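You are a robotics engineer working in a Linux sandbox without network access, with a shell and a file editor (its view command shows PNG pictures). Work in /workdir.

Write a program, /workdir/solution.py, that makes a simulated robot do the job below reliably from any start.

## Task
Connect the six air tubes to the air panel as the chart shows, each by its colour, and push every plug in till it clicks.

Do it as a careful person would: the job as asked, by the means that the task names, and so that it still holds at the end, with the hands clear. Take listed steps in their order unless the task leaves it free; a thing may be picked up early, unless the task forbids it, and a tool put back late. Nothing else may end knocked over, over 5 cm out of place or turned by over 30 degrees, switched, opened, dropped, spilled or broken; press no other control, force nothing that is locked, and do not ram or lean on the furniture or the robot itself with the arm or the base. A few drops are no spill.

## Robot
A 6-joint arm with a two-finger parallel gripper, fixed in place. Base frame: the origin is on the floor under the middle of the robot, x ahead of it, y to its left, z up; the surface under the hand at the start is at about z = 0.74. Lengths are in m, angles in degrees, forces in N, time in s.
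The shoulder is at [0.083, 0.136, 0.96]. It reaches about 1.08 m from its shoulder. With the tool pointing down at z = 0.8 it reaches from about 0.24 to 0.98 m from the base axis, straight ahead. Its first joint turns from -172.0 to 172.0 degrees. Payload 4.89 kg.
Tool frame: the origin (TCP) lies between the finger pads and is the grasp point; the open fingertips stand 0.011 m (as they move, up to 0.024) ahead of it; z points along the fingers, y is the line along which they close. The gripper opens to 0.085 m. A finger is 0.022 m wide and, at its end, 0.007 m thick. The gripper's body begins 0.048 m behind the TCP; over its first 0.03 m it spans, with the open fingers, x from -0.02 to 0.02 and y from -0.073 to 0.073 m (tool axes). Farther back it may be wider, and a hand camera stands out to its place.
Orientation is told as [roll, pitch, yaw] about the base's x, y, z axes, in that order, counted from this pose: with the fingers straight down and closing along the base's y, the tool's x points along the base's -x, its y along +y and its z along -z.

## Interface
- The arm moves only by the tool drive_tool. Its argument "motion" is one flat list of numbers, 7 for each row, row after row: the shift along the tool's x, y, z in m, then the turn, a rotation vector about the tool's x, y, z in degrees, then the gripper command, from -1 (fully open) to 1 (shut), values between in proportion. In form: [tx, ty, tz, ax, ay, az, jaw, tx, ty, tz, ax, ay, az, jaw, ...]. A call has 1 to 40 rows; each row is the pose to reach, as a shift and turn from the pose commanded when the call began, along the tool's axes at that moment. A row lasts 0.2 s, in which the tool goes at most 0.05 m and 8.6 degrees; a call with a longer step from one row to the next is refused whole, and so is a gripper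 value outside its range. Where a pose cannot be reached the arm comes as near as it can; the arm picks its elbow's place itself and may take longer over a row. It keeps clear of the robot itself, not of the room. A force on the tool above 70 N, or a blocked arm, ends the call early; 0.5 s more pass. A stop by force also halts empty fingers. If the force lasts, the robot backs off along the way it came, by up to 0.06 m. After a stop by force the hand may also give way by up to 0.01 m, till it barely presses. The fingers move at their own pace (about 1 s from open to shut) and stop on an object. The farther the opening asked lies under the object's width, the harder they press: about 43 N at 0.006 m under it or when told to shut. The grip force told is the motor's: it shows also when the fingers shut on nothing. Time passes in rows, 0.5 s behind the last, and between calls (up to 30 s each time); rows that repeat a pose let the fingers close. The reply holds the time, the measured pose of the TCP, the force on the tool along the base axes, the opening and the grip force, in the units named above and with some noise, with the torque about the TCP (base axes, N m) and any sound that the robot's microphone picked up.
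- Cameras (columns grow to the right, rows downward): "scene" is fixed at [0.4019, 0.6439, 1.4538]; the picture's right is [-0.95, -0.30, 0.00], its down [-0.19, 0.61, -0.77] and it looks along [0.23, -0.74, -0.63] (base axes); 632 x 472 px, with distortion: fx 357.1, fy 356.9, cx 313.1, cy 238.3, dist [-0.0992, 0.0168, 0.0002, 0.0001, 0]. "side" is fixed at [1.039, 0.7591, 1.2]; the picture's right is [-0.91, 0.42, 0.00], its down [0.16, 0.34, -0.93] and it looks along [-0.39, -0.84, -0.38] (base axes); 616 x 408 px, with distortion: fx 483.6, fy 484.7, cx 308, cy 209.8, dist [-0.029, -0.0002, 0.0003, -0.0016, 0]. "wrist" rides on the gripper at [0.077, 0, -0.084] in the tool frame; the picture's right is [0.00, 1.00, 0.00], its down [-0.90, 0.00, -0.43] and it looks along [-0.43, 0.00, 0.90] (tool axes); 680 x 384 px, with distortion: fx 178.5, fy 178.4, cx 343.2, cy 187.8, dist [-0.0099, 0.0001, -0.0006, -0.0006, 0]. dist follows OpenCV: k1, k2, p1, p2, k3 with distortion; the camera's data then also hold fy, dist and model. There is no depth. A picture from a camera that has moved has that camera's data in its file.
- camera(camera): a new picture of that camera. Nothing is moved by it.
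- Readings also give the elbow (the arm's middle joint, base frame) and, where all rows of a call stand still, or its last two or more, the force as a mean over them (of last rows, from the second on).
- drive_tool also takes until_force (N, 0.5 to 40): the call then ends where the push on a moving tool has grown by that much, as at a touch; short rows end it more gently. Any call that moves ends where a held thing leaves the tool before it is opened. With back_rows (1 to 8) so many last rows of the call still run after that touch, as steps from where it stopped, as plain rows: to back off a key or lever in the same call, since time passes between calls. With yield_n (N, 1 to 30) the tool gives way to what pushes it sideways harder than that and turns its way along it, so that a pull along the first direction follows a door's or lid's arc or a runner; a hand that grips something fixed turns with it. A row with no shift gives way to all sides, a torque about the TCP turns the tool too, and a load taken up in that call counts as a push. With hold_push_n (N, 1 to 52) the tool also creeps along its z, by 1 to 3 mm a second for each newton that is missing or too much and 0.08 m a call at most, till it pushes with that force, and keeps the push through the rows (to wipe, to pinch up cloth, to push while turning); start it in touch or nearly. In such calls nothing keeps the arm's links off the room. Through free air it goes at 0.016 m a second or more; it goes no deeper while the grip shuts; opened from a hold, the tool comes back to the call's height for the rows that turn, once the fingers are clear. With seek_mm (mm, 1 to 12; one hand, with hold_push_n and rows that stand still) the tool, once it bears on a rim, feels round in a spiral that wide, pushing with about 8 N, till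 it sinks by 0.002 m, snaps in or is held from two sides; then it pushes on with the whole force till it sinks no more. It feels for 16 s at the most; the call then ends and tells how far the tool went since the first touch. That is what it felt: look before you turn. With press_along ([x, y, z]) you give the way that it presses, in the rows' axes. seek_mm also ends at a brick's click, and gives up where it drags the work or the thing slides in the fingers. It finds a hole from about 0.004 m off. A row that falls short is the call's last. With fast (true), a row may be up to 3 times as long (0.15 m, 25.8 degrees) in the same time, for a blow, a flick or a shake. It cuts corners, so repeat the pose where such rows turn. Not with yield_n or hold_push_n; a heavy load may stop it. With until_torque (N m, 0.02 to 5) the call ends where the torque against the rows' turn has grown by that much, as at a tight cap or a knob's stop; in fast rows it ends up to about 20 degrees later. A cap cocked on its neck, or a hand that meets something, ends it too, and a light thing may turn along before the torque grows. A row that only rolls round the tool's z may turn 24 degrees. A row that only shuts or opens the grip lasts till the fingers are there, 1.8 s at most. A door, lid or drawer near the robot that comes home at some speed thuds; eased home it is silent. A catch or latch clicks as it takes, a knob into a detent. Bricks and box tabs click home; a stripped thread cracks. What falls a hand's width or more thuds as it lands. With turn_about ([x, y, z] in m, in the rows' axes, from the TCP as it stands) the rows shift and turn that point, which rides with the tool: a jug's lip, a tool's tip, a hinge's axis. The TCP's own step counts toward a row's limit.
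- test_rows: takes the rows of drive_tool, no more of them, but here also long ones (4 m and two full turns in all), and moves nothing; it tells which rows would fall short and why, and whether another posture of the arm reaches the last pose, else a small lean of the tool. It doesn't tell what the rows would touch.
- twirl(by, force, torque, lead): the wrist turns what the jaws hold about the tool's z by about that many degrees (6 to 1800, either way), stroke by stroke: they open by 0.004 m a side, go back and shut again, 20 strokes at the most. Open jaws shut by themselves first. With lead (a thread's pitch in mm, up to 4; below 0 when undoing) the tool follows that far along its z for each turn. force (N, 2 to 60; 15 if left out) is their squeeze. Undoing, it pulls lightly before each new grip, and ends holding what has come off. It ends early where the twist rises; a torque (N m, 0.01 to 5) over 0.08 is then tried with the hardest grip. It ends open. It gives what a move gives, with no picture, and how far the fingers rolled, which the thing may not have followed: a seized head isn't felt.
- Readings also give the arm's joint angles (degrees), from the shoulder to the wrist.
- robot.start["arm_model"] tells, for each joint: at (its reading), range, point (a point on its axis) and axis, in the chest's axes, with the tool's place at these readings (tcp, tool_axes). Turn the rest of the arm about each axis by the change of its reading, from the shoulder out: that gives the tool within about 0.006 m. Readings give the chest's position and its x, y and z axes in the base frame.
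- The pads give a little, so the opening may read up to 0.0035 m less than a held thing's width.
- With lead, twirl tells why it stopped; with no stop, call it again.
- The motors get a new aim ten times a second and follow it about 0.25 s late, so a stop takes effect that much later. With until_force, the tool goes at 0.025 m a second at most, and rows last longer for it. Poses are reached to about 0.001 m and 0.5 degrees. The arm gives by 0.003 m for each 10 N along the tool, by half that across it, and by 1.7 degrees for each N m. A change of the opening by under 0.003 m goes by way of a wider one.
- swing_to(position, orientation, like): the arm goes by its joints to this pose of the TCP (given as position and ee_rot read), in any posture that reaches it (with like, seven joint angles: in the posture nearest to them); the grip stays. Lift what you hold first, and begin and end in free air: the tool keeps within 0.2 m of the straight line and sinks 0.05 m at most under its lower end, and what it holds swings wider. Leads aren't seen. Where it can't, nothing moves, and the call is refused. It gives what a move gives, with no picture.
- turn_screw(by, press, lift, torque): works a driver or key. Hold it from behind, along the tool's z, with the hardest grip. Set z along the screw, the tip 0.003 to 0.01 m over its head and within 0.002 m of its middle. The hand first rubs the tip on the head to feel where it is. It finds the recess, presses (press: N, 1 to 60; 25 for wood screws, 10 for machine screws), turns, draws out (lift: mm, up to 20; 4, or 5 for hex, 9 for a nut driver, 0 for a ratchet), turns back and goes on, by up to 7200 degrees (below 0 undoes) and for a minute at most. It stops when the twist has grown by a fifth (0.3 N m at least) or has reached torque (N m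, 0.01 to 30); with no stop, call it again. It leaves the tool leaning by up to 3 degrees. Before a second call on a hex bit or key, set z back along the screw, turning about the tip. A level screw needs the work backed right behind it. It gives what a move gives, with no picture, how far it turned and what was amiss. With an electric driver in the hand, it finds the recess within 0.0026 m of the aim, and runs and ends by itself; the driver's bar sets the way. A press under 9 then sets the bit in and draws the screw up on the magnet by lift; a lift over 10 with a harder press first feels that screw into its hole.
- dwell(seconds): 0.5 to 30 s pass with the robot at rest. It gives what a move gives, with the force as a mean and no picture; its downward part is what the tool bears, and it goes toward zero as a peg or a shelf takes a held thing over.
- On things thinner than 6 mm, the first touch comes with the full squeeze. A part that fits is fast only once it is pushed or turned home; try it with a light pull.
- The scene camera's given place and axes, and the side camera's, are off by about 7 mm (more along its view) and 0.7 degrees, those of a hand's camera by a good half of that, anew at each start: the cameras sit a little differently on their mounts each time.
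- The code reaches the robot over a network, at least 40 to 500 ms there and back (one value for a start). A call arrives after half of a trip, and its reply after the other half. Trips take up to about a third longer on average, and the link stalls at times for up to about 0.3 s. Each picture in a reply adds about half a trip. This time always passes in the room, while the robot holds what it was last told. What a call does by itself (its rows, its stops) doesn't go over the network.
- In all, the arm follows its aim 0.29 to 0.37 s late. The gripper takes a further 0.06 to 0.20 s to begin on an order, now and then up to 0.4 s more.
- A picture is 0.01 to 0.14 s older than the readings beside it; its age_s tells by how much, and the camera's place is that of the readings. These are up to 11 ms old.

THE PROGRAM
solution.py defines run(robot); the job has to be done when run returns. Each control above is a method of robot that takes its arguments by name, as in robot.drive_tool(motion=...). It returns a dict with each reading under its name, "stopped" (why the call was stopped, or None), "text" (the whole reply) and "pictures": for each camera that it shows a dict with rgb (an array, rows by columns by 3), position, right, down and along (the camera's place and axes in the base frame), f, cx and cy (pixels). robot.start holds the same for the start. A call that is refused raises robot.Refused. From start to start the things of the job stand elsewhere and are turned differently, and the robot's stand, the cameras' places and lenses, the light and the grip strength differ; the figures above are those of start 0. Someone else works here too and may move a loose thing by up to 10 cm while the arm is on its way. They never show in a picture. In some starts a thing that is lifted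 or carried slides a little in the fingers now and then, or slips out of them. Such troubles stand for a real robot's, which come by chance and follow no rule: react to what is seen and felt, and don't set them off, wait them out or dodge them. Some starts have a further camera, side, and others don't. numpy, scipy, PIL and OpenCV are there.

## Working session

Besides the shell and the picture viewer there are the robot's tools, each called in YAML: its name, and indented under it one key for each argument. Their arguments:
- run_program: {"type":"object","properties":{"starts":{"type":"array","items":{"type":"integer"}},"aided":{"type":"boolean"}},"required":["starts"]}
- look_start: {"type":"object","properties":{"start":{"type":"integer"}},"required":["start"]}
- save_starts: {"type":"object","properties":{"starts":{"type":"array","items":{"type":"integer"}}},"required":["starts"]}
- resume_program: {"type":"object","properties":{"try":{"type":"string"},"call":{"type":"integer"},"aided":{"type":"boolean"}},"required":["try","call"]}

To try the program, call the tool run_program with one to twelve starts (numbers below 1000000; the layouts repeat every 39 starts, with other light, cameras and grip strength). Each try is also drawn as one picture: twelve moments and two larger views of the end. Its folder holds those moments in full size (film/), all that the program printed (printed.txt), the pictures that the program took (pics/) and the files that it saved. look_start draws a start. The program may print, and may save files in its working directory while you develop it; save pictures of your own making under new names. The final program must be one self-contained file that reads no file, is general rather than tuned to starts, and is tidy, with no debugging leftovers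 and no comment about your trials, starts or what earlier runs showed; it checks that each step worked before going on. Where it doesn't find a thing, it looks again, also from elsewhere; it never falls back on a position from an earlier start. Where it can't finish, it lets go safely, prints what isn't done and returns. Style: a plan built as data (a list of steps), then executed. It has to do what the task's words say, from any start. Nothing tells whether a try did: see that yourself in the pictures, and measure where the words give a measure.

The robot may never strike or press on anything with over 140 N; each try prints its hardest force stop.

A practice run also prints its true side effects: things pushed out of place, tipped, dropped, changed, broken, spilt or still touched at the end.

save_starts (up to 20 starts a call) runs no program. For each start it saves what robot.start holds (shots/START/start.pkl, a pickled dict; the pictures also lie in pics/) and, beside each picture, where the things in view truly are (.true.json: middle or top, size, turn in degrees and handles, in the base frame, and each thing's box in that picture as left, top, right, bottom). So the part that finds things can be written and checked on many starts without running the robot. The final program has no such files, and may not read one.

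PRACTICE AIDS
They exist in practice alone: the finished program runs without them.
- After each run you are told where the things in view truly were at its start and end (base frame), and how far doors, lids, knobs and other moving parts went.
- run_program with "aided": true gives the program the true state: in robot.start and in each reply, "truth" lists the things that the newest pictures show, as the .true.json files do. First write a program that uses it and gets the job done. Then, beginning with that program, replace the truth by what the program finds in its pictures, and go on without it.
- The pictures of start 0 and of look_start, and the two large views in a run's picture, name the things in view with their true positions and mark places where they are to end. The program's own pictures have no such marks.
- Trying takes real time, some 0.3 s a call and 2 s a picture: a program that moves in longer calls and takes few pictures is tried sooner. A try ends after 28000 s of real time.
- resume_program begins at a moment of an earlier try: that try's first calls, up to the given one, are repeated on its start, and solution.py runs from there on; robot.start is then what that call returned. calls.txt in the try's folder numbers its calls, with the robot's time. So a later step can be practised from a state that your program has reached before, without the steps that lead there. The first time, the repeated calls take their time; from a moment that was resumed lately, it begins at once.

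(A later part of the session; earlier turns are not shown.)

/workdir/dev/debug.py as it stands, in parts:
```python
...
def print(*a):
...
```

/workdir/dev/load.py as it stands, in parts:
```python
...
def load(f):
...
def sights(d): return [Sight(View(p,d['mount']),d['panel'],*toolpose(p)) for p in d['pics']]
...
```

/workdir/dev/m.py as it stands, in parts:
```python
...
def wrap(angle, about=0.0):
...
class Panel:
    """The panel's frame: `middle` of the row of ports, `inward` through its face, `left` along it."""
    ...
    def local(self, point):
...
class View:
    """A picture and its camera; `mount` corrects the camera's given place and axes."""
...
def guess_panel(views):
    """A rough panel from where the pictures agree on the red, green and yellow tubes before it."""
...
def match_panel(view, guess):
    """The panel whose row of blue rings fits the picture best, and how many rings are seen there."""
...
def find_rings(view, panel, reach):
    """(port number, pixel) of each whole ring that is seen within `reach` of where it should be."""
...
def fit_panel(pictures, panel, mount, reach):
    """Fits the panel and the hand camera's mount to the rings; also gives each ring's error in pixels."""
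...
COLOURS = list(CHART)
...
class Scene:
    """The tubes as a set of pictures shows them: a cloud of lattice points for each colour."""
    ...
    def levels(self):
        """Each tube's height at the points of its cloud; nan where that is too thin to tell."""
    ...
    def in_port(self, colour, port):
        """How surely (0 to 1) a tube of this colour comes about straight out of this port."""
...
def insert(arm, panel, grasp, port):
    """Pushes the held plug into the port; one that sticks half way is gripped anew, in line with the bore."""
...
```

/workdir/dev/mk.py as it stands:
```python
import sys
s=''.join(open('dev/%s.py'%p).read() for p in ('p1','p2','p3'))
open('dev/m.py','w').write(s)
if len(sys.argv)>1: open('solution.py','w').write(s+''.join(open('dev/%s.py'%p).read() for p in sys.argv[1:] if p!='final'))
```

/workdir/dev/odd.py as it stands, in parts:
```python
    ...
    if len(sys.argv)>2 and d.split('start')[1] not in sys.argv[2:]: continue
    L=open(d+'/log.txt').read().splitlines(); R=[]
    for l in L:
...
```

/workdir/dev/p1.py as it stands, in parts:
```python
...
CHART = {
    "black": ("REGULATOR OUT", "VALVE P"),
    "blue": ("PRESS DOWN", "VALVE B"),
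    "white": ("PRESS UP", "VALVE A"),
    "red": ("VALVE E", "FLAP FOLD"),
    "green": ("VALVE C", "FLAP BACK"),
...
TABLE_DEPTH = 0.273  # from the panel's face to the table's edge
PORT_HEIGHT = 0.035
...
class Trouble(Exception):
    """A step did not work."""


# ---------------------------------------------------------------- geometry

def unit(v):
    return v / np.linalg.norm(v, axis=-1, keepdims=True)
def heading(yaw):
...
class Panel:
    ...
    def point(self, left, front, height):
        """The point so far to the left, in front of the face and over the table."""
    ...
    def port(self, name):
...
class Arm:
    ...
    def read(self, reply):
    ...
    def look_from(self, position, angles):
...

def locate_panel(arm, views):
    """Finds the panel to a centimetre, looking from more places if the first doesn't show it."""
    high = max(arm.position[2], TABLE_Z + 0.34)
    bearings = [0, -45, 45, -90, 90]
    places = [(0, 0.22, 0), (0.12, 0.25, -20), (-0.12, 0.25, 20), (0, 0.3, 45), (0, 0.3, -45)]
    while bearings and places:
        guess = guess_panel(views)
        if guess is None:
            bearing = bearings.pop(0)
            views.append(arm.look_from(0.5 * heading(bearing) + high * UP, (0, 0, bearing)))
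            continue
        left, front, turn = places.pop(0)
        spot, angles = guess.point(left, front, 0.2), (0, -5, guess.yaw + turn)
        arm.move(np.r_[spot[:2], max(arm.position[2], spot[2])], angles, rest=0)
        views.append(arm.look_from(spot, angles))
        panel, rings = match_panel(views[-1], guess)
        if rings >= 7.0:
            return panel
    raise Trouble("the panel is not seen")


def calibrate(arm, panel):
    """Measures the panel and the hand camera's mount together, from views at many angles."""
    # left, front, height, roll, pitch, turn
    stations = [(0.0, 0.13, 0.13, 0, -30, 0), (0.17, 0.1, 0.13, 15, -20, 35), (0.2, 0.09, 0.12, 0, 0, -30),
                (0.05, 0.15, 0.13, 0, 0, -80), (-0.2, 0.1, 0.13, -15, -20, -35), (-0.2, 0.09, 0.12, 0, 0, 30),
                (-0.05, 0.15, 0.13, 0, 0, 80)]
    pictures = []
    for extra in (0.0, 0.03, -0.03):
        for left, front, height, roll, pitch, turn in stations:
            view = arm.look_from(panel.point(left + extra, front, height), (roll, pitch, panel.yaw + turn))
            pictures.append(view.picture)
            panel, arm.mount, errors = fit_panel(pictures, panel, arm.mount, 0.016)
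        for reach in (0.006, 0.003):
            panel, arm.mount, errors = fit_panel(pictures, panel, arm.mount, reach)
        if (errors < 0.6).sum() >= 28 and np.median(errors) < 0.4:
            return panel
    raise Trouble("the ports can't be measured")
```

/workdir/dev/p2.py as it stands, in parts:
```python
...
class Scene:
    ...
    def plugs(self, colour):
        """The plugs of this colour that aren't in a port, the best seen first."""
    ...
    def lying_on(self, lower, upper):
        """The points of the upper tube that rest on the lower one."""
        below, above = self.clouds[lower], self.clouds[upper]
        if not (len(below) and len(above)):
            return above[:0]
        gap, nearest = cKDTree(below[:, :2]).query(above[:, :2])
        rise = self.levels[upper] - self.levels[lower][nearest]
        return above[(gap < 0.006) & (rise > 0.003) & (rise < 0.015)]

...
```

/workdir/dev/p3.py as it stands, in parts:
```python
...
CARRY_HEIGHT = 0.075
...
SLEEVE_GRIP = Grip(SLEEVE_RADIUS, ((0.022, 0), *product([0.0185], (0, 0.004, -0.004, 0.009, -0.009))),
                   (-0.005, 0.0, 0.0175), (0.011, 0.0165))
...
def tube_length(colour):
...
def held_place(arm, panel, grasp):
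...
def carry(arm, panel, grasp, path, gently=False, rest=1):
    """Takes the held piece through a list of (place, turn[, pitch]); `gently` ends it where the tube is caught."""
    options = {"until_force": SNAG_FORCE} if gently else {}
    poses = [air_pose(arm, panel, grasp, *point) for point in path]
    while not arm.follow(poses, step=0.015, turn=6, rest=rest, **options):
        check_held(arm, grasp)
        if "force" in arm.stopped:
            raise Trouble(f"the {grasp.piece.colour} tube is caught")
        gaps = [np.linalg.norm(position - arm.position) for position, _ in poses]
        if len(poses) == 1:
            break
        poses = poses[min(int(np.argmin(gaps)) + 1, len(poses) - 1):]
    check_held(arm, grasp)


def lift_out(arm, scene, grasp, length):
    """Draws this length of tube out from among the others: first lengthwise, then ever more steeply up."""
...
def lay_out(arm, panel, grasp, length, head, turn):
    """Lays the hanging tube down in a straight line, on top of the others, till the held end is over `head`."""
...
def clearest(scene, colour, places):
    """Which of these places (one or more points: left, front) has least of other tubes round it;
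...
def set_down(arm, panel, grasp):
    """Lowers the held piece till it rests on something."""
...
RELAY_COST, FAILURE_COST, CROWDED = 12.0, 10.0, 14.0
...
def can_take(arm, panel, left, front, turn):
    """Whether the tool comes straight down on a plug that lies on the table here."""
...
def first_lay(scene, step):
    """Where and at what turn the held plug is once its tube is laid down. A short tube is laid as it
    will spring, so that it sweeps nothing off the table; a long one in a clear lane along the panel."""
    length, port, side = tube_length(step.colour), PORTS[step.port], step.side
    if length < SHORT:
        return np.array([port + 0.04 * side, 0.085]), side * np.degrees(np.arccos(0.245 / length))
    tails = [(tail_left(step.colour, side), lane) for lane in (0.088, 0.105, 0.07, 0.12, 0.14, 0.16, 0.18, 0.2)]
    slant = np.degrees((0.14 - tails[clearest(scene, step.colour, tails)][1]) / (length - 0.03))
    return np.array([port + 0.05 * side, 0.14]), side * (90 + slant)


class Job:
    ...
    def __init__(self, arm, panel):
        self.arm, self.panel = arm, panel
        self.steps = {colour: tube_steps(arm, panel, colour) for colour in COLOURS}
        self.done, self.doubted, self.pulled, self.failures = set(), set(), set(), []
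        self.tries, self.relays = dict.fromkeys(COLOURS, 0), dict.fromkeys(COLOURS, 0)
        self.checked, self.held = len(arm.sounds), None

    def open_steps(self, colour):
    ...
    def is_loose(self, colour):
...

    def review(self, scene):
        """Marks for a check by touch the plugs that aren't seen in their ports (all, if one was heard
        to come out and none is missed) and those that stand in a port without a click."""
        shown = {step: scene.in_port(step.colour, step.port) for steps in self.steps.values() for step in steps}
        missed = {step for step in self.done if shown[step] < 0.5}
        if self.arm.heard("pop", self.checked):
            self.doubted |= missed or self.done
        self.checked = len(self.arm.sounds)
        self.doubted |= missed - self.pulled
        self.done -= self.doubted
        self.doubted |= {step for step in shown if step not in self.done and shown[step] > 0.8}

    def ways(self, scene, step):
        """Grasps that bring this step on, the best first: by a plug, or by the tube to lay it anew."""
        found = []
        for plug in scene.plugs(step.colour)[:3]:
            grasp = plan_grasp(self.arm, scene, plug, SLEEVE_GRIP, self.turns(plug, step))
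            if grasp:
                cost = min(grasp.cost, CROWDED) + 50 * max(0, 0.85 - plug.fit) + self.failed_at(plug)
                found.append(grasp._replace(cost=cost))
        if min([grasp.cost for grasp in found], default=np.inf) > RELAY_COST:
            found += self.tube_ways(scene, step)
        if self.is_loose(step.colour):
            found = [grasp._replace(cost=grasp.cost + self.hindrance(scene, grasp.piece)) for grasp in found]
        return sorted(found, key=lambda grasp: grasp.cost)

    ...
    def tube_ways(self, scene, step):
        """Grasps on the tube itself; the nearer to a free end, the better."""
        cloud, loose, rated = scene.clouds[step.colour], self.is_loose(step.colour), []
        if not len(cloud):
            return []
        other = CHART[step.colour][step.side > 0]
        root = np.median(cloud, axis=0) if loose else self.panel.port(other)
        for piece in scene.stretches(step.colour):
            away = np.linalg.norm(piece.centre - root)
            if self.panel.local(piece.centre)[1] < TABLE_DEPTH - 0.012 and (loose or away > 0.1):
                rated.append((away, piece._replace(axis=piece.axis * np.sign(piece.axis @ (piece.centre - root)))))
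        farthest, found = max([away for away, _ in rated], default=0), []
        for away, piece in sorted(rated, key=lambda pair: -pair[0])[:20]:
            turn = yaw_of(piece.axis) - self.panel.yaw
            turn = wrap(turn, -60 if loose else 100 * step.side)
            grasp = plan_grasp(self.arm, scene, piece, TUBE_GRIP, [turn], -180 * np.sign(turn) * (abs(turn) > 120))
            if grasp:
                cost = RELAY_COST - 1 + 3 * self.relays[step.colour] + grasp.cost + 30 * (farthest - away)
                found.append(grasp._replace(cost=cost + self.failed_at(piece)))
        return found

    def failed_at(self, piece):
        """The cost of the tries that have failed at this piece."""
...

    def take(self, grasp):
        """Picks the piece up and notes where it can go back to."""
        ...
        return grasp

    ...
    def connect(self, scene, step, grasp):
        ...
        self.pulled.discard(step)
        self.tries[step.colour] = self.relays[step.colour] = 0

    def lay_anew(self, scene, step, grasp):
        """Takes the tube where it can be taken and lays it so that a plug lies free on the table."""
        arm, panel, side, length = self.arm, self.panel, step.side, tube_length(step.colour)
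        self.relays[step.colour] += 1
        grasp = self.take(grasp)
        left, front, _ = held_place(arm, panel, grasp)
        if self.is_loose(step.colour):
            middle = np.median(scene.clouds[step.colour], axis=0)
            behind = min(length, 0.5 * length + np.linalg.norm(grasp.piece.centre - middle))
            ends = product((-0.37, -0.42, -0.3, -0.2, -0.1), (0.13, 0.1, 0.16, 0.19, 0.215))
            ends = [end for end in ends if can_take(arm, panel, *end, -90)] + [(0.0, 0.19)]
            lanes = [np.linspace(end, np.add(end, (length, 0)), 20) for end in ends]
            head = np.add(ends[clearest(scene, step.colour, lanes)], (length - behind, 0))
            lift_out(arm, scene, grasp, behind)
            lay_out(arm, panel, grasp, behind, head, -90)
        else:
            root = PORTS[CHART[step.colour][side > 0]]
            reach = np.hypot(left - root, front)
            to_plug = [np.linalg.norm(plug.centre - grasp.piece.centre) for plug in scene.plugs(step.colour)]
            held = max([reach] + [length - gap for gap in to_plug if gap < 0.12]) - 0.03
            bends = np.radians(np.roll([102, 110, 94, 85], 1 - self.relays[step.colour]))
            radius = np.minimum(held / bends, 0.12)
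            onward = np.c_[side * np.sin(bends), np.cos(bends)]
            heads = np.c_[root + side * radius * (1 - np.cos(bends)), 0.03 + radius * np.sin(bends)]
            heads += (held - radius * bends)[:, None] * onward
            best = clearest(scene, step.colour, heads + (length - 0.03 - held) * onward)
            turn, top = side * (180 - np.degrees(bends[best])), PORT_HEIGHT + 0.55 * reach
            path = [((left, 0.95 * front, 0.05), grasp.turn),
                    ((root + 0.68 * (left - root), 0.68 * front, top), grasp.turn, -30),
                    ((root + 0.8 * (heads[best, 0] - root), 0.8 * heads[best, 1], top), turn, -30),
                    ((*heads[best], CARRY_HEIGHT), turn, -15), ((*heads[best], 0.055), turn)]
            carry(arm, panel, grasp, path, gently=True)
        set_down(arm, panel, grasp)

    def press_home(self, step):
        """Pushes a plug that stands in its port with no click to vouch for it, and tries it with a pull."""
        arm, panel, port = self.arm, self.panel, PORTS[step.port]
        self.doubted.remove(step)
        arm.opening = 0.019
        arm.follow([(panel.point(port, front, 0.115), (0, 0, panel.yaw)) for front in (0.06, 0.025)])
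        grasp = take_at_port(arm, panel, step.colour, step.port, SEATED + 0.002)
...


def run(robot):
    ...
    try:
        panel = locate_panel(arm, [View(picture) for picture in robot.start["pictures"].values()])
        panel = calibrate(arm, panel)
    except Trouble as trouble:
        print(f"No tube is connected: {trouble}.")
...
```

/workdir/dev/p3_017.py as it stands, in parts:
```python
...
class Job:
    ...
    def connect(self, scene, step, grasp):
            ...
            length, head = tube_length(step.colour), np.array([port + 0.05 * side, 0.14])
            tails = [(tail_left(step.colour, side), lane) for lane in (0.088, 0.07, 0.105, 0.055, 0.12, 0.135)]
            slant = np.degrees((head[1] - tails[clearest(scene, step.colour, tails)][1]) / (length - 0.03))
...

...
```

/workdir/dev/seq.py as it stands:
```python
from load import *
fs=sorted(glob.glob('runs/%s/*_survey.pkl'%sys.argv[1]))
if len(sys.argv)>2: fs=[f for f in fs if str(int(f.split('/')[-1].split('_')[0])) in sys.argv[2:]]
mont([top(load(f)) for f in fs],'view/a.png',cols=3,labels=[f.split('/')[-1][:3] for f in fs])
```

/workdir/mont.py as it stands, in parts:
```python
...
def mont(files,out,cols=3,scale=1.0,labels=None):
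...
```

```bash
cd /workdir && python3 dev/odd.py 023 199 | head -90; ls runs/023_start203/pics | head -50 | tr '\n' ' '
```

```text
== runs/023_start199 32 rounds; regrips 1 | gre gre bla bla bla bla bla bla bla yel yel red red blu blu blu blu blu whi bla bla whi whi bla whi bla whi whi whi whi bla bla
07 black VALVE P call 171 
VALVE P: the black plug isn't there to be taken
09 black VALVE P call 202 
   pick TUBE [278.1 225.9  19.8] fit 1.00 turn -161 pitch 15.7 cost 12.3 rp [  0.  -15.7] open 20.0 [ 0.  0. 14.]
   hold [-0.2  0.  15.6] width 5.0
     ! call 207 ['lay_anew', 'carry'] row 19: force; t | heard None F [ 3.1  0.3 -4.2] [194.6 140.6 172.4]
VALVE P: the black tube is caught
   set down [306.4 220.8   9.9]
10 black VALVE P call 232 
   pick TUBE [295.5 250.7  15.8] fit 1.00 turn -161 pitch 21.3 cost 14.0 rp [  0.  -21.3] open 20.0 [ 0.  0. 14.]
   hold [ 0.4  0.  16.9] width 5.1
     ! call 239 ['set_down'] row 9: force; th | heard None F [-1.9 -0.1  0.5] [147.  136.1  37.3]
   set down [146.7 136.   20.4]
11 black VALVE P call 262 
   pick plug [-50.  111.4   6.3] fit 0.95 turn -80 pitch -0.5 cost 11.5 rp [-14.   0.] open 18.5 [ 4.   0.  20.7]
     ! call 275 ['connect', 'carry'] row 14: force; t | heard None F [-2.1 -3.1 -2.1] [25.7 83.6 95.4]
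VALVE P: the black tube is caught
   set down [-106.9  113.2    6.4]
13 black VALVE P call 300 
   pick plug [-56.3 110.7   5.9] fit 1.10 turn -79 pitch -0.2 cost 2.1 rp [0. 0.] open 18.5 [-1.   0.  17.5]
   hold [-1.3  0.  20.9] width 13.5
     ! call 313 ['connect', 'carry'] row 15: force; t | heard None F [-2.4 -4.1 -2.2] [32.  83.8 95.6]
VALVE P: the black tube is caught
   set down [-115.   110.9    7.3]
15 black VALVE P call 338 
   pick plug [-53.9 115.5   5.8] fit 1.10 turn -79 pitch -0.3 cost 1.8 rp [0. 0.] open 18.5 [-1.   0.  17.5]
     ! call 351 ['connect', 'carry'] row 15: force; t | heard None F [-1.6 -3.7 -1.3] [34.3 82.2 94.5]
VALVE P: the black tube is caught
   set down [-111.2  118.7    8.6]
25 blue PRESS DOWN call 552 
   pick TUBE [-242.   136.2    4.1] fit 1.00 turn -88 pitch -0.5 cost 18.3 rp [0. 0.] open 20.0 [ 0.   0.  20.9]
   hold [-0.9  0.  21.3] width 5.2
     ! call 559 ['lift_out', 'carry'] row 12: force; t | heard None F [ 1.9  0.3 -1.7] [-278.7  133.7  116.8]
PRESS DOWN: the blue tube is caught
   set down [-242.9  107.2    3.6]
28 blue VALVE B call 629 
   pick TUBE [235.8 251.1  12.6] fit 1.00 turn -181 pitch 8.6 cost 11.0 rp [ 0.  -8.6] open 20.0 [ 0.  0. 14.]
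   hold [-0.3  0.  15.6] width 4.7
     ! call 636 ['set_down'] row 10: force; t | heard None F [-0.7 -0.4  1. ] [ 68.5 136.1  29.3]
   set down [ 68.7 136.2  13.8]
29 blue VALVE B call 659 
   pick TUBE [ 19.8 158.4  26.4] fit 1.00 turn -88 pitch 13.7 cost 16.8 rp [ 0.  13.7] open 20.0 [ 0.  0. 14.]
   hold [-0.4  0.  14.9] width 5.3
     ! call 665 ['set_down'] row 10: force; t | heard None F [-0.5 -0.4  1. ] [ 64.2 140.2  29.3]
   set down [ 63.9 140.   14.4]
32 white VALVE A call 728 
VALVE A: the white plug isn't there to be taken
34 black VALVE P call 759 
VALVE P: other tubes crowd the black plug
36 black VALVE P call 790 
   pick TUBE [ 20.9 149.7   2.5] fit 1.00 turn -80 pitch -1.4 cost 24.5 rp [0. 0.] open 20.0 [ 0.   0.  20.9]
   hold [-0.1  0.  22. ] width 5.4
     ! call 796 ['set_down'] row 12: force; t | heard None F [-1.4 -0.1  1.9] [ 23.  119.3  30.3]
   set down [ 22.9 119.1   8.3]
37 white VALVE A call 819 
VALVE A: the white plug isn't there to be taken
39 white VALVE A call 850 
VALVE A: the white plug isn't there to be taken
41 black VALVE P call 881 
   pick TUBE [-25.4 118.1  15.5] fit 1.00 turn -67 pitch 20.6 cost 20.8 rp [ 0.  20.6] open 20.0 [ 0.  0. 14.]
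   hold [ 0.4  0.  14.8] width 10.9
   set down [-24.6 109.6   9.8]
42 white VALVE A call 910 
VALVE A: the white plug isn't there to be taken
44 black VALVE P call 941 
   pick TUBE [-34.6 105.9   9.8] fit 1.00 turn -74 pitch 19.9 cost 23.8 rp [ 0.  19.9] open 20.0 [ 0.   0.  17.5]
   set down [-36.8 105.4   6.8]
45 white VALVE A call 970 
   pick TUBE [-188.5   20.8   10.4] fit 1.00 turn -92 pitch -3.1 cost 67.3 rp [28.  -3.1] open 14.0 [ 0.   0.  20.2]
   hold [ 0.4  0.  21.5] width 12.5
     ! call 975 ['lift_out', 'carry'] row 4: force; th | heard None F [-2.5 -2.   0.9] [-183.9   31.4   32.3]
VALVE A: the white tube is caught
     ! call 976 ['put_back', 'carry'] row 3: the held thing left the tool; the commanded pose is now t | heard None F [-0.5 -0.2  0. ] [-183.7   43.9 
     ! call 977 ['set_down'] row 8: force; th | heard None F [-0.3 -0.7 -0.7] [-183.8   44.1   32.3]
   set down [-183.9   40.4   11.1]
46 white VALVE A call 1000 
   pick TUBE [78.4 21.9  9.9] fit 1.00 turn 87 pitch 4.5 cost 18.2 rp [-14.    4.5] open 14.0 [ 0.   0.  18.1]
   hold [-0.7  0.  19.1] width 5.2
   set down [-293.6  215.6    5.6]
51 black VALVE P call 1120 
VALVE P: the black plug isn't there to be taken
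53 black VALVE P call 1151 
   pick TUBE [-16.7 116.5  15.3] fit 1.00 turn -77 pitch 11.9 cost 28.7 rp [ 0.  11.9] open 14.0 [ 0.  0. 14.]
   hold [ 0.8  0.  14.4] width 5.0
   set down [-17.1 111.1  10.4]
Not done: black to VALVE P.
000_scene.json 000_scene.png 000_side.json 000_side.png 000_wrist.json 000_wrist.png 003_wrist.json 003_wrist.png 006_wrist.json 006_wrist.png 008_wrist.json 008_wrist.png 011_wrist.json 011_wrist.png 013_wrist.json 013_wrist.png 016_wrist.json 016_wrist.png 018_wrist.json 018_wrist.png 021_wrist.json 021_wrist.png 023_wrist.json 023_wrist.png 026_wrist.json 026_wrist.png 028_wrist.json 028_wrist.png 031_wrist.json 031_wrist.png 033_wrist.json 033_wrist.png 036_wrist.json 036_wrist.png 038_wrist.json 038_wrist.png 041_wrist.json 041_wrist.png 043_wrist.json 043_wrist.png 046_wrist.json 046_wrist.png 048_wrist.json 048_wrist.png 051_wrist.json 051_wrist.png 053_wrist.json 053_wrist.png 056_wrist.json 056_wrist.png 
```

```bash
cd /workdir && python3 dev/seq.py 023_start199 1 5 7 9 10 11 13 15 17
```

```text
(no output)
```

View /workdir/view/a.png

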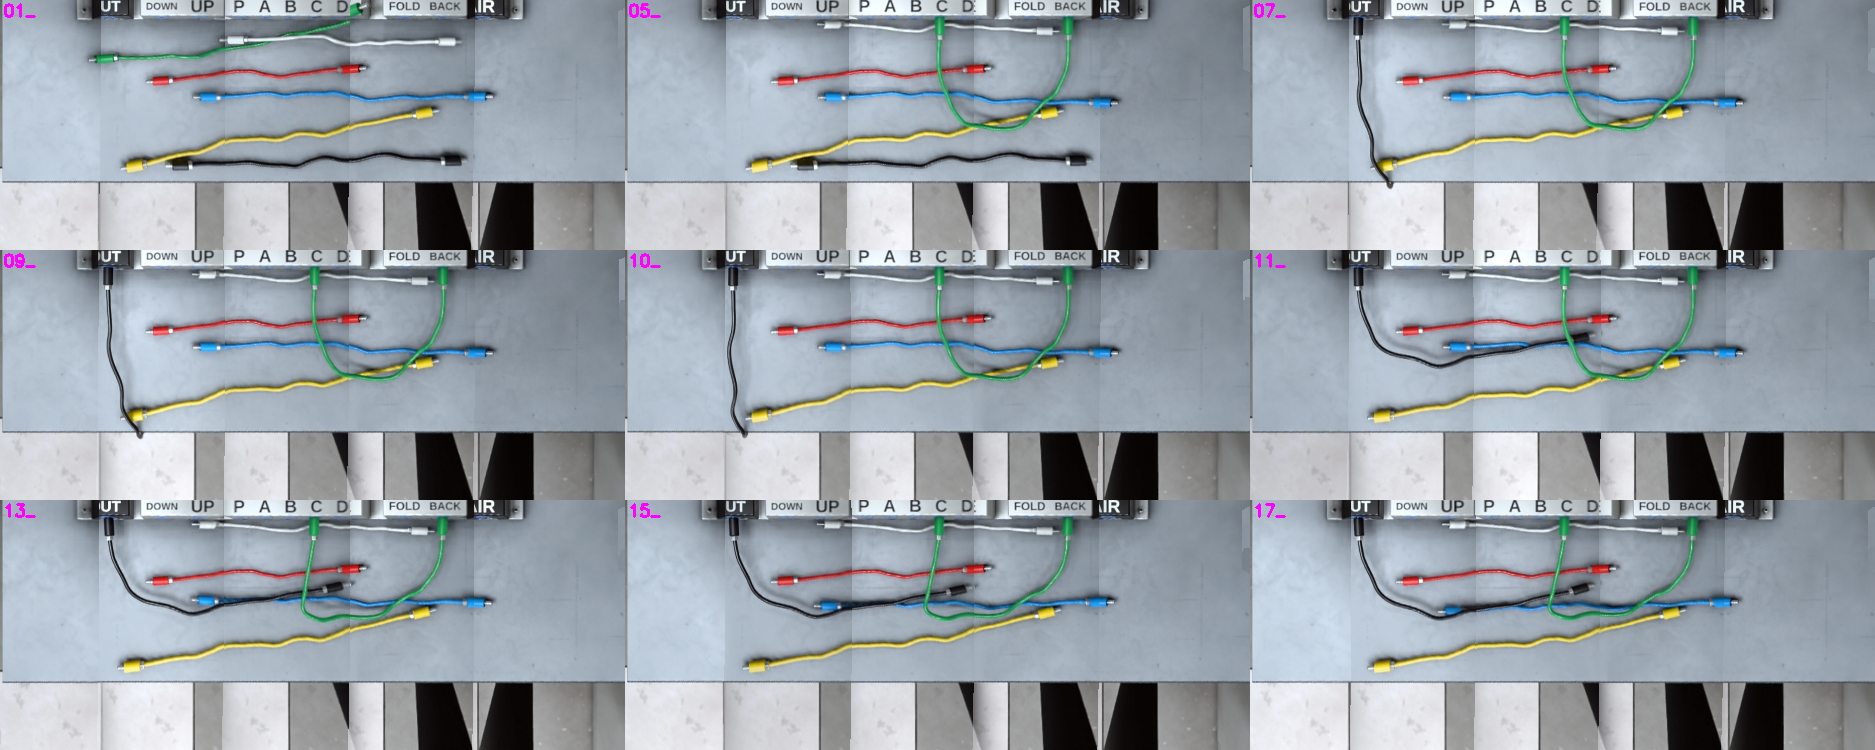

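```bash
cd /workdir && python3 - <<'E'
import sys,glob,cv2; sys.path.insert(0,'.'); from mont import mont
fs=sorted(glob.glob('runs/023_start203/pics/*_wrist.png'))[1:7]
mont([cv2.resize(cv2.imread(f),None,fx=0.85,fy=0.85) for f in fs],'view/a.png',cols=3,labels=[f[-13:-10] for f in fs])
E
cat > dev/t33.py <<'E'
from load import *
import json
def pic(f):
    d=json.load(open(f[:-4]+'.json')); d['rgb']=cv2.imread(f)[...,::-1].copy(); return d
D='runs/%s/pics/'%sys.argv[1]
views=[View(pic(f)) for f in sorted(glob.glob(D+'000_*.png'))]
ws=[pic(f) for f in sorted(glob.glob(D+'*_wrist.png'))[1:]]
g=guess_panel(views); P,n=match_panel(View(ws[0]),g); print('match',P.middle*1000,P.yaw,n)
mount=np.zeros(6)
for k in range(1,8):
    print([len(find_rings(View(p,mount),P,0.016)) for p in ws[1:k+1]],end=' ')
    P,mount,e=fit_panel(ws[1:k+1],P,mount,0.016); print(P.middle*1000,round(P.yaw,2),mount*1000,len(e),np.round(np.percentile(e,(50,90)),2).tolist())
for r in (0.006,0.003):
    P,mount,e=fit_panel(ws[1:8],P,mount,r); print(P.middle*1000,round(P.yaw,2),mount*1000,len(e),(e<0.6).sum(),np.round(np.percentile(e,(50,90)),2).tolist())
E
python3 dev/t33.py 023_start203
```

```text
match [779.2 -56.7 775. ] -44.05928986055195 7.2078724
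[8] [786.7 -56.3 773.5] -46.85 [-0.   0.4 -0.5 -1.   8.8 16.5] 8 [1.36, 3.41]
[8, 4] [787.  -43.5 775.4] -44.82 [ 4.1 -3.1 -8.8 -1.9 30.9 -2.8] 12 [1.15, 7.53]
[8, 3, 2] [778.1 -48.9 778.4] -46.62 [ -0.3  -1.9 -12.8  -0.6   9.4  14.4] 13 [1.57, 7.09]
[9, 3, 2, 2] [774.1 -55.  788.6] -48.68 [ -3.4   9.9 -18.3   9.5 -10.6  35.1] 16 [2.83, 7.5]
[10, 3, 3, 4, 1] [779.3 -51.7 778.2] -48.17 [  0.1   7.   -7.3  26.  -13.4  32.5] 21 [4.44, 11.71]
[9, 3, 3, 6, 0, 5] [782.4 -51.5 765.8] -47.41 [-3.2 -0.7  1.7 32.1 -4.8 22.5] 26 [5.99, 8.3]
[8, 3, 2, 5, 5, 5, 5] [784.9 -48.4 765.3] -46.15 [-0.8 -2.9  6.  25.8 -0.8 16.1] 33 [6.03, 15.16]
[785.3 -53.  767. ] -45.31 [  2.3  -3.9   0.9   7.3 -13.8   7.6] 11 3 [1.14, 4.71]
[785.  -55.2 765. ] -45.07 [-0.9 -6.9  0.4 -3.1 -7.8  5.3] 10 8 [0.44, 1.45]
```

View /workdir/view/a.png

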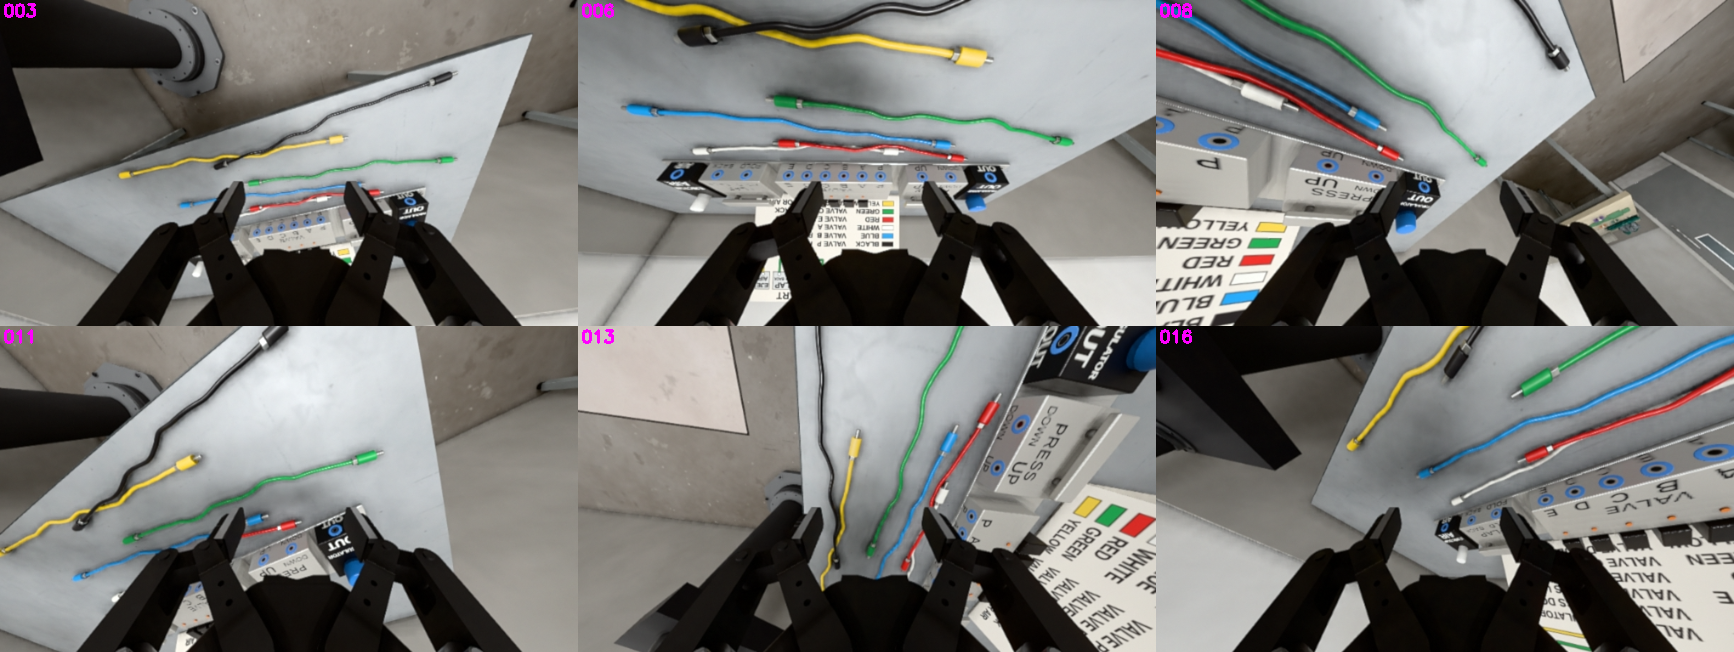

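```bash
cd /workdir && cat > dev/t34.py <<'E'
from load import *
import json,os
def pic(f):
    d=json.load(open(f[:-4]+'.json')); d['rgb']=cv2.imread(f)[...,::-1].copy(); return d
out=[]
for D in sorted(glob.glob('runs/0[12][0-9]_start*')):
    if D[5:8] not in ('013','017','019','023'): continue
    views=[View(pic(f)) for f in sorted(glob.glob(D+'/pics/000_*.png'))]
    ws=[pic(f) for f in sorted(glob.glob(D+'/pics/0*_wrist.png'))[1:4]]
    g=guess_panel(views); P,n=match_panel(View(ws[0]),g)
    f=D+'/01_survey.pkl'; T=Panel(*[pickle.load(open(f,'rb'))[k] for k in('middle','yaw')]) if os.path.exists(f) else P
    Q,m=match_panel(View(ws[1]),P)
    out.append('%s g%.0f %.1f %s | %.1f %s'%(D[14:],wrap(g.yaw-T.yaw),n,np.rint(T.local(P.middle)[:2]*1000).astype(int),m,np.rint(T.local(Q.middle)[:2]*1000).astype(int)))
print('\n'.join(' ;; '.join(out[i:i+3]) for i in range(0,len(out),3)))
E
python3 dev/t34.py
```

```text
0 g-2 10.0 [ -1 -14] | 11.1 [  1 -16] ;; 1 g-9 8.9 [4 6] | 11.4 [2 7] ;; 10 g-5 9.0 [-2  4] | 12.0 [0 5]
3 g-1 9.9 [0 3] | 11.6 [-4 -4] ;; 41 g-7 9.0 [3 4] | 11.8 [-1  5] ;; 42 g0 8.0 [-8  7] | 12.0 [ 0 11]
44 g-4 9.6 [-5  3] | 10.5 [ 2 -2] ;; 52 g-13 9.4 [-1 -1] | 12.0 [-2 -2] ;; 56 g-13 8.4 [ 3 -1] | 11.6 [ 1 -2]
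64 g-13 9.2 [-8 -5] | 11.8 [-7  0] ;; 66 g-15 10.0 [1 4] | 11.9 [ 3 -4] ;; 77 g-9 8.7 [ 5 -1] | 11.4 [3 0]
156 g-1 10.1 [-2  2] | 12.0 [-1  1] ;; 160 g4 10.3 [ 1 -3] | 12.0 [-1  1] ;; 161 g-6 10.0 [-7 -3] | 12.0 [-9 -5]
165 g-10 9.0 [-1  1] | 11.8 [-2  2] ;; 169 g-5 10.7 [-1 -3] | 12.0 [7 2] ;; 171 g-8 8.0 [ 9 -6] | 11.7 [ 8 -8]
177 g1 10.4 [-8 -1] | 12.0 [-4 -2] ;; 183 g-11 9.0 [3 3] | 12.0 [4 8] ;; 197 g-11 9.0 [-5 -4] | 11.4 [0 0]
199 g3 10.0 [-2  2] | 12.0 [-1 -3] ;; 201 g-7 9.0 [ -5 -10] | 12.0 [ 2 -8] ;; 202 g16 8.6 [ 0 -7] | 9.9 [1 4]
203 g-18 7.2 [0 0] | 12.0 [-71 -18] ;; 206 g1 9.0 [-6  2] | 12.0 [-4  4] ;; 207 g-8 9.1 [ 1 -4] | 12.0 [5 0]
208 g-14 9.2 [ 9 -2] | 12.0 [1 3]
```

```bash
cd /workdir && python3 - <<'E'
p=open('dev/p1.py').read()
def rep(a,b):
    global p
    assert p.count(a)==1,(p.count(a),a)
    p=p.replace(a,b)
rep('''def locate_panel(arm, views):
    """Finds the panel to a centimetre, looking from more places if the first doesn't show it."""''','''def sightings(arm, views):
    """Looks from one place after another and yields the panel, to a centimetre, whenever it is seen."""''')
rep('''        if rings >= 7.0:
            return panel
    raise Trouble("the panel is not seen")
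''','''        if rings >= 6.5:
            panel, rings = match_panel(arm.look_from(panel.point(0, 0.14, 0.14), (0, -30, panel.yaw)), panel)
            if rings >= 9.0:
                yield panel
''')
a=p.index("def calibrate(")
p=p[:a]+'''def calibrate(arm, panel):
    """Measures the panel and the hand camera's mount together, from views at many angles."""
    # left, front, height, roll, pitch, turn
    stations = [(0.0, 0.13, 0.13, 0, -30, 0), (0.17, 0.1, 0.13, 15, -20, 35), (0.2, 0.09, 0.12, 0, 0, -30),
                (0.05, 0.15, 0.13, 0, 0, -80), (-0.2, 0.1, 0.13, -15, -20, -35), (-0.2, 0.09, 0.12, 0, 0, 30),
                (-0.05, 0.15, 0.13, 0, 0, 80)]
    pictures, mount = [], np.zeros(6)
    for extra in (0.0, 0.03, -0.03):
        for left, front, height, roll, pitch, turn in stations:
            view = arm.look_from(panel.point(left + extra, front, height), (roll, pitch, panel.yaw + turn))
            pictures.append(view.picture)
            panel, mount, errors = fit_panel(pictures, panel, mount, 0.016)
        for reach in (0.006, 0.003):
            panel, mount, errors = fit_panel(pictures, panel, mount, reach)
        if (errors < 0.6).sum() >= 28 and np.median(errors) < 0.4:
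            return panel, mount
    raise Trouble("the ports can't be measured")


def find_panel(arm, views):
    """The measured panel; the arm's camera is calibrated on the way."""
    for sighting in sightings(arm, views):
        with suppress(Trouble):
            panel, arm.mount = calibrate(arm, sighting)
            return panel
    raise Trouble("the panel's ports are not found")
'''
open('dev/p1.py','w').write(p)
p=open('dev/p3.py').read()
rep('''        panel = locate_panel(arm, [View(picture) for picture in robot.start["pictures"].values()])
        panel = calibrate(arm, panel)
''','''        panel = find_panel(arm, [View(picture) for picture in robot.start["pictures"].values()])
''')
rep("for lane in (0.088, 0.105, 0.07, 0.12, 0.14, 0.16, 0.18, 0.2)]","for lane in (0.088, 0.07, 0.105, 0.055, 0.12, 0.135)]")
open('dev/p3.py','w').write(p)
E
python3 dev/mk.py debug
cat > dev/t35.py <<'E'
from load import *
for D in sys.argv[1:]:
    L=[l.split() for l in open(D+'/log.txt') if l[:2].isdigit()]; out=[]
    for l in L:
        n,c=l[0],l[1]
        if c not in ('black','blue','green','yellow'): continue
        d=load(D+'/%s_survey.pkl'%n); P=d['panel']; S=sights(d)
        class X: sights=S; panel=P
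        inp={k:[Scene.in_port(X,k,p)>0.6 for p in CHART[k]] for k in COLOURS}
        if sum(inp[c])!=1 or not any(all(v) for v in inp.values()): continue
        sc=Scene(S,P,(-0.6,0.5),(0,0.38),0.0025,True); root=P.port(CHART[c][inp[c].index(True)]); r=[]
        for o in COLOURS:
            if all(inp[o]) and len(sc.clouds[o]):
                gap,nearest=cKDTree(sc.clouds[c][:,:2]).query(sc.clouds[o][:,:2]); rise=sc.levels[o]-sc.levels[c][nearest]
                un=(gap<0.006)&(rise>0.003); ov=(gap<0.006)&(rise<-0.003)
                if un.sum()>3: r.append('%s U%d/o%d d%.0f r%.0f'%(o[:3],un.sum(),ov.sum(),1000*np.median(np.linalg.norm(sc.clouds[o][un]-root,axis=1)),1000*np.median(rise[un])))
        out.append('%s %s %s'%(n,c[:3],','.join(r)))
    print(D[5:],' | '.join(out),flush=True)
E
(python3 dev/t35.py runs/023_start{199,197,201,202,206,207,208} > /tmp/a.txt &  python3 dev/t35.py runs/019_start{156,160,161,165,171,177,183} > /tmp/b.txt; wait); cat /tmp/a.txt /tmp/b.txt | cut -c1-600
```

```text
023_start199 07 bla gre U203/o0 d520 r29 | 09 bla gre U86/o0 d523 r29 | 10 bla gre U190/o0 d523 r28 | 11 bla gre U236/o0 d520 r27 | 13 bla gre U312/o0 d518 r27 | 15 bla gre U212/o0 d520 r27 | 19 yel  | 28 blu  | 29 blu red U31/o0 d351 r21,gre U174/o19 d287 r13,yel U31/o0 d357 r24 | 30 blu  | 34 bla blu U330/o0 d202 r33,red U45/o0 d468 r33,gre U386/o0 d377 r12 | 36 bla blu U300/o0 d220 r33,red U65/o0 d465 r28,gre U454/o0 d385 r23,yel U18/o0 d363 r24 | 41 bla blu U135/o83 d86 r33,red U26/o0 d470 r33,gre U220/o11 d520 r27 | 44 bla blu U267/o62 d283 r31,red U42/o0 d383 r30,gre U16/o32 d315 r17,yel
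023_start197 11 blu whi U47/o0 d192 r17 | 13 blu  | 17 bla gre U140/o0 d525 r29 | 21 yel 
023_start201 11 bla  | 15 gre red U185/o0 d185 r16 | 19 blu  | 23 yel red U97/o0 d151 r10
023_start202 07 gre  | 08 gre  | 12 bla gre U148/o0 d523 r29 | 16 blu bla U12/o9 d181 r8
023_start206 07 gre  | 11 bla whi U129/o0 d236 r21,gre U187/o56 d320 r30 | 15 blu  | 19 yel 
023_start207 07 bla red U62/o0 d473 r30 | 15 blu  | 19 yel red U102/o0 d157 r9 | 26 gre  | 27 gre 
023_start208 13 bla whi U15/o26 d249 r30,gre U238/o17 d520 r29 | 17 yel  | 25 blu yel U16/o34 d296 r15
019_start156 11 blu  | 15 bla  | 16 bla blu U133/o2 d283 r28 | 20 yel red U135/o0 d144 r16 | 24 gre  | 25 gre 
019_start160 15 gre  | 21 yel  | 37 blu 
019_start161 07 blu whi U23/o0 d199 r25 | 13 bla blu U123/o0 d223 r37 | 17 gre blu U4/o16 d315 r4 | 21 yel blu U46/o18 d360 r21,gre U38/o47 d296 r24
019_start165 07 gre  | 09 gre  | 10 gre  | 18 bla gre U12/o15 d338 r4 | 24 yel red U44/o95 d159 r26,gre U57/o55 d289 r17 | 30 blu 
019_start171 11 bla  | 15 blu  | 19 yel red U107/o0 d152 r19 | 25 gre yel U15/o57 d191 r12
019_start177 07 bla whi U4/o3 d184 r11 | 09 bla whi U9/o0 d250 r37 | 11 bla whi U4/o3 d187 r10 | 12 bla  | 20 blu  | 24 gre  | 28 yel 
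019_start183 11 gre  | 15 bla whi U8/o2 d135 r37 | 16 bla gre U7/o0 d540 r24 | 20 blu  | 24 yel red U98/o0 d152 r8
```

```bash
cd /workdir && python3 - <<'E'
p=open('dev/p1.py').read()
def rep(a,b):
    global p
    assert p.count(a)==1,(p.count(a),a)
    p=p.replace(a,b)
rep('''    """A step did not work."""
''','''    """A step did not work."""


class Caught(Trouble):
    """The carried tube doesn't come along."""
''')
open('dev/p1.py','w').write(p)
p=open('dev/p2.py').read()
rep("(gap < 0.006) & (rise > 0.003) & (rise < 0.015)]","(gap < 0.006) & (rise > 0.003)]")
rep("The points of the upper tube that rest on the lower one.","The points of the upper tube that lie over the lower one.")
open('dev/p2.py','w').write(p)
p=open('dev/p3.py').read()
rep('raise Trouble(f"the {grasp.piece.colour} tube is caught")','raise Caught(f"the {grasp.piece.colour} tube is caught")')
rep('''        self.checked, self.held = len(arm.sounds), None
''','''        self.hooks = {}  # for a begun tube that runs under a loop: how far from its port that is
        self.checked, self.held = len(arm.sounds), None
''')
rep('''    def review(self, scene):''','''    def root(self, step):
        """The port of this step's tube at its other end."""
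        return self.panel.port(CHART[step.colour][step.side > 0])

    def review(self, scene):''')
rep('''                cost = min(grasp.cost, CROWDED) + 50 * max(0, 0.85 - plug.fit) + self.failed_at(plug)
                found.append(grasp._replace(cost=cost))''','''                cost = min(grasp.cost, CROWDED) + 50 * max(0, 0.85 - plug.fit) + self.failed_at(plug)
                found.append(grasp._replace(cost=cost + 30 * (step.colour in self.hooks)))''')
rep('''        other = CHART[step.colour][step.side > 0]
        root = np.median(cloud, axis=0) if loose else self.panel.port(other)
''','''        root = np.median(cloud, axis=0) if loose else self.root(step)
        span = (0, np.inf) if loose else (0.1, max(self.hooks.get(step.colour, np.inf) - 0.025, 0.16))
''')
rep("< TABLE_DEPTH - 0.012 and (loose or away > 0.1):","< TABLE_DEPTH - 0.012 and span[0] <= away < span[1]:")
rep('''            if grasp:
                self.failures.append(grasp.piece.centre)
''','''            if grasp:
                self.failures.append(grasp.piece.centre)
                if isinstance(trouble, Caught) and not self.is_loose(step.colour):
                    self.note_hook(scene, step, grasp)
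''')
rep('''    def take(self, grasp):''','''    def note_hook(self, scene, step, grasp):
        """Notes where a begun tube that was caught may run under another."""
        reach = np.linalg.norm(grasp.piece.centre - self.root(step))
        over = np.concatenate([scene.lying_on(step.colour, other) for other in COLOURS if other != step.colour])
        away = np.linalg.norm(over - self.root(step), axis=1)
        away = away[(away > reach - 0.15) & (away < reach + 0.05)]
        if len(away) >= 12:
            self.hooks[step.colour] = np.percentile(away, 10)
        elif grasp.grip is SLEEVE_GRIP:
            self.hooks[step.colour] = reach - 0.05

    def take(self, grasp):''')
a=p.index("    def lay_anew(self"); b=p.index("    def press_home(self")
p=p[:a]+'''    def lay_anew(self, scene, step, grasp):
        """Takes the tube where it can be taken and lays it so that a plug lies free on the table."""
        self.relays[step.colour] += 1
        grasp = self.take(grasp)
        (self.lay_aside if self.is_loose(step.colour) else self.swing_round)(scene, step, grasp)
        self.hooks.pop(step.colour, None)
        set_down(self.arm, self.panel, grasp)

    def lay_aside(self, scene, step, grasp):
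        """Draws a loose tube out and brings it over the clearest lane."""
        arm, panel, length = self.arm, self.panel, tube_length(step.colour)
        middle = np.median(scene.clouds[step.colour], axis=0)
        behind = min(length, 0.5 * length + np.linalg.norm(grasp.piece.centre - middle))
        ends = product((-0.37, -0.42, -0.3, -0.2, -0.1), (0.13, 0.1, 0.16, 0.19, 0.215))
        ends = [end for end in ends if can_take(arm, panel, *end, -90)] + [(0.0, 0.19)]
        lanes = [np.linspace(end, np.add(end, (length, 0)), 20) for end in ends]
        head = np.add(ends[clearest(scene, step.colour, lanes)], (length - behind, 0))
        lift_out(arm, scene, grasp, behind)
        lay_out(arm, panel, grasp, behind, head, -90)

    def swing_round(self, scene, step, grasp):
        """Lifts a begun tube, drawing it back first if it is hooked, and bends it over a clear place."""
        arm, panel, side, length = self.arm, self.panel, step.side, tube_length(step.colour)
        left, front, height = held_place(arm, panel, grasp)
        root = panel.local(self.root(step))[0]
        reach = np.hypot(left - root, front)
        to_plug = [np.linalg.norm(plug.centre - grasp.piece.centre) for plug in scene.plugs(step.colour)]
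        held = max([reach] + [length - gap for gap in to_plug if gap < 0.16]) - 0.03
        bends = np.radians(np.roll([102, 110, 94, 85], 1 - self.relays[step.colour]))
        radius = np.minimum(held / bends, 0.12)
        onward = np.c_[side * np.sin(bends), np.cos(bends)]
        heads = np.c_[root + side * radius * (1 - np.cos(bends)), 0.03 + radius * np.sin(bends)]
        heads += (held - radius * bends)[:, None] * onward
        best = clearest(scene, step.colour, heads + (length - 0.03 - held) * onward)
        turn, top = side * (180 - np.degrees(bends[best])), PORT_HEIGHT + 0.5 * reach
        path = [((left, 0.95 * front, 0.05), grasp.turn)]
        if step.colour in self.hooks:
            back = 0.35 * reach * heading(grasp.turn)
            path = [((left - back[1], max(front + back[0], 0.06), height + 0.05), grasp.turn, 15)]
        path += [((root + 0.65 * (left - root), 0.65 * front, top), grasp.turn, -30),
                 ((root + 0.76 * (heads[best, 0] - root), 0.76 * heads[best, 1], top), turn, -30),
                 ((*heads[best], CARRY_HEIGHT), turn, -20), ((*heads[best], 0.055), turn)]
        carry(arm, panel, grasp, path, gently=True)

'''+p[b:]
rep('''        self.tries[step.colour] = self.relays[step.colour] = 0
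''','''        self.hooks.pop(step.colour, None)
        self.tries[step.colour] = self.relays[step.colour] = 0
''')
open('dev/p3.py','w').write(p)
E
python3 dev/mk.py debug; python3 dev/t22.py 023_start199:0 023_start199:2 | cut -c1-200; cat dev/near.py; grep -n '^32\|^37\|^39\|^42' runs/023_start199/log.txt
```

```text
023_start199:0 ['gr:C', 'gr:BACK', 'wh:A', 'wh:UP', 'bl:OUT', 'bl:P', 'bl:DOWN', 'bl:B', 're:FOLD', 're:E', 'ye:D', 'ye:AIR'] 2.1s
   black rank -7.4 [('P', '1.4', '[-245.5  231.3    5.7]', -89, '[0. 0.]'), ('P', '26.6', '[191.5 238.5   6. ]', 92, '[-14.   0.]')]
   blue rank -1.1 [('P', '0.0', '[146.3 127.1   6. ]', 90, '[0. 0.]'), ('P', '0.0', '[-283.7  126.3    6. ]', -89, '[0. 0.]')]
   white rank -15.9 [('P', '3.3', '[-236.5   37.5    8.5]', -91, '[10.  0.]'), ('P', '12.0', '[105.4  35.    8.8]', 93, '[-18.    1.3]')]
   red rank 0.5 [('P', '0.0', '[223.5 100.4   6.4]', 93, '[0. 0.]'), ('P', '0.0', '[-80.8  81.5   6.4]', -86, '[0. 0.]')]
   green rank -17.6 [('P', '3.8', '[312.6  67.5   9.3]', 86, '[0.  6.2]'), ('P', '35.8', '[66.5 38.   7.9]', -77, '[14.  -7.5]')]
   yellow rank 13.3 [('P', '0.0', '[265.3 239.5   6. ]', 101, '[0. 0.]'), ('P', '27.8', '[-198.7  152.8    6.2]', -79, '[14.  0.]')]
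023_start199:2 ['bl:OUT', 'bl:P', 'ye:D', 'ye:AIR', 'bl:DOWN', 'bl:B', 're:FOLD', 're:E', 'wh:A', 'wh:UP'] 1.8s
   black rank -8.2 [('P', '0.0', '[-245.5  231.5    5.6]', -88, '[0. 0.]'), ('P', '24.0', '[191.7 238.4   6.3]', 91, '[-14.   -3.6]')]
   blue rank -1.1 [('P', '0.0', '[146.2 127.    5.9]', 90, '[0. 0.]'), ('P', '0.0', '[-283.4  136.5    6. ]', -91, '[0. 0.]')]
   white rank 100.0 []
   red rank 0.6 [('P', '0.0', '[223.4 100.6   6. ]', 93, '[0. 0.]'), ('P', '1.1', '[-80.9  81.3   6.3]', -86, '[0. 0.]')]
   yellow rank -6.7 [('P', '0.0', '[265.4 239.6   5.9]', 101, '[0. 0.]'), ('P', '32.0', '[-198.8  152.9    5.9]', -78, '[14.  0.]')]
from load import *
ims=[]
for a in sys.argv[1:]:
    r,n,c=a.split(':'); d=load(glob.glob('runs/%s/%02d_near.pkl'%(r,int(n)))[0]); P=d['panel']; sc=scene_of(d,d['spot'])
    s=load(sorted(f for f in glob.glob('runs/%s/*_survey.pkl'%r) if int(f.split('/')[-1].split('_')[0])<int(n))[-1]); ss=scene_of(s)
    p0=min(ss.plugs(c),key=lambda p:np.linalg.norm(p.centre-d['spot'])); p=refine_plug(sc.sights,P,p0,0.003,0.15)
    print(a,'survey',P.local(p0.centre)*1000,np.degrees(np.arcsin(-p0.axis[2])).round(1),'%.2f'%p0.fit,'near',P.local(p.centre)*1000,np.degrees(np.arcsin(-p.axis[2])).round(1),'%.2f'%p.fit, 'start fit %.2f'%plug_fit(sc.sights,c,p0.centre[None],p0.axis[None])[0])
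    for s in sc.sights:
        x,y=s.view.project(p.centre).astype(int); k=3; h=50
        im=cv2.copyMakeBorder(np.hstack([s.view.rgb[...,::-1]]),h,h,h,h,0)[y:y+2*h,x:x+2*h]; m=cv2.copyMakeBorder(s.layer(c)[...,[0,0,0]],h,h,h,h,0)[y:y+2*h,x:x+2*h]
        if im.shape[:2]!=(2*h,2*h): im=m=np.zeros((2*h,2*h,3),np.uint8)
        im,m=[cv2.resize(v,None,fx=k*.8,fy=k*.8,interpolation=cv2.INTER_CUBIC) for v in (im,m)]
        for t in (-.019,-.013,0,.013,.025):
            q=(s.view.project(p.centre+t*p.axis)-(x-h,y-h)+.5)*k*.8; cv2.circle(im,tuple(q.astype(int)),2,(255,0,255),-1)
        ims+=[im,m]
mont(ims,'view/a.png',cols=8)
75:32 white VALVE A call 728 next ['black'] 
84:37 white VALVE A call 819 next ['black'] 
86:39 white VALVE A call 850 next ['black'] 
92:42 white VALVE A call 910 next ['black'] 
```

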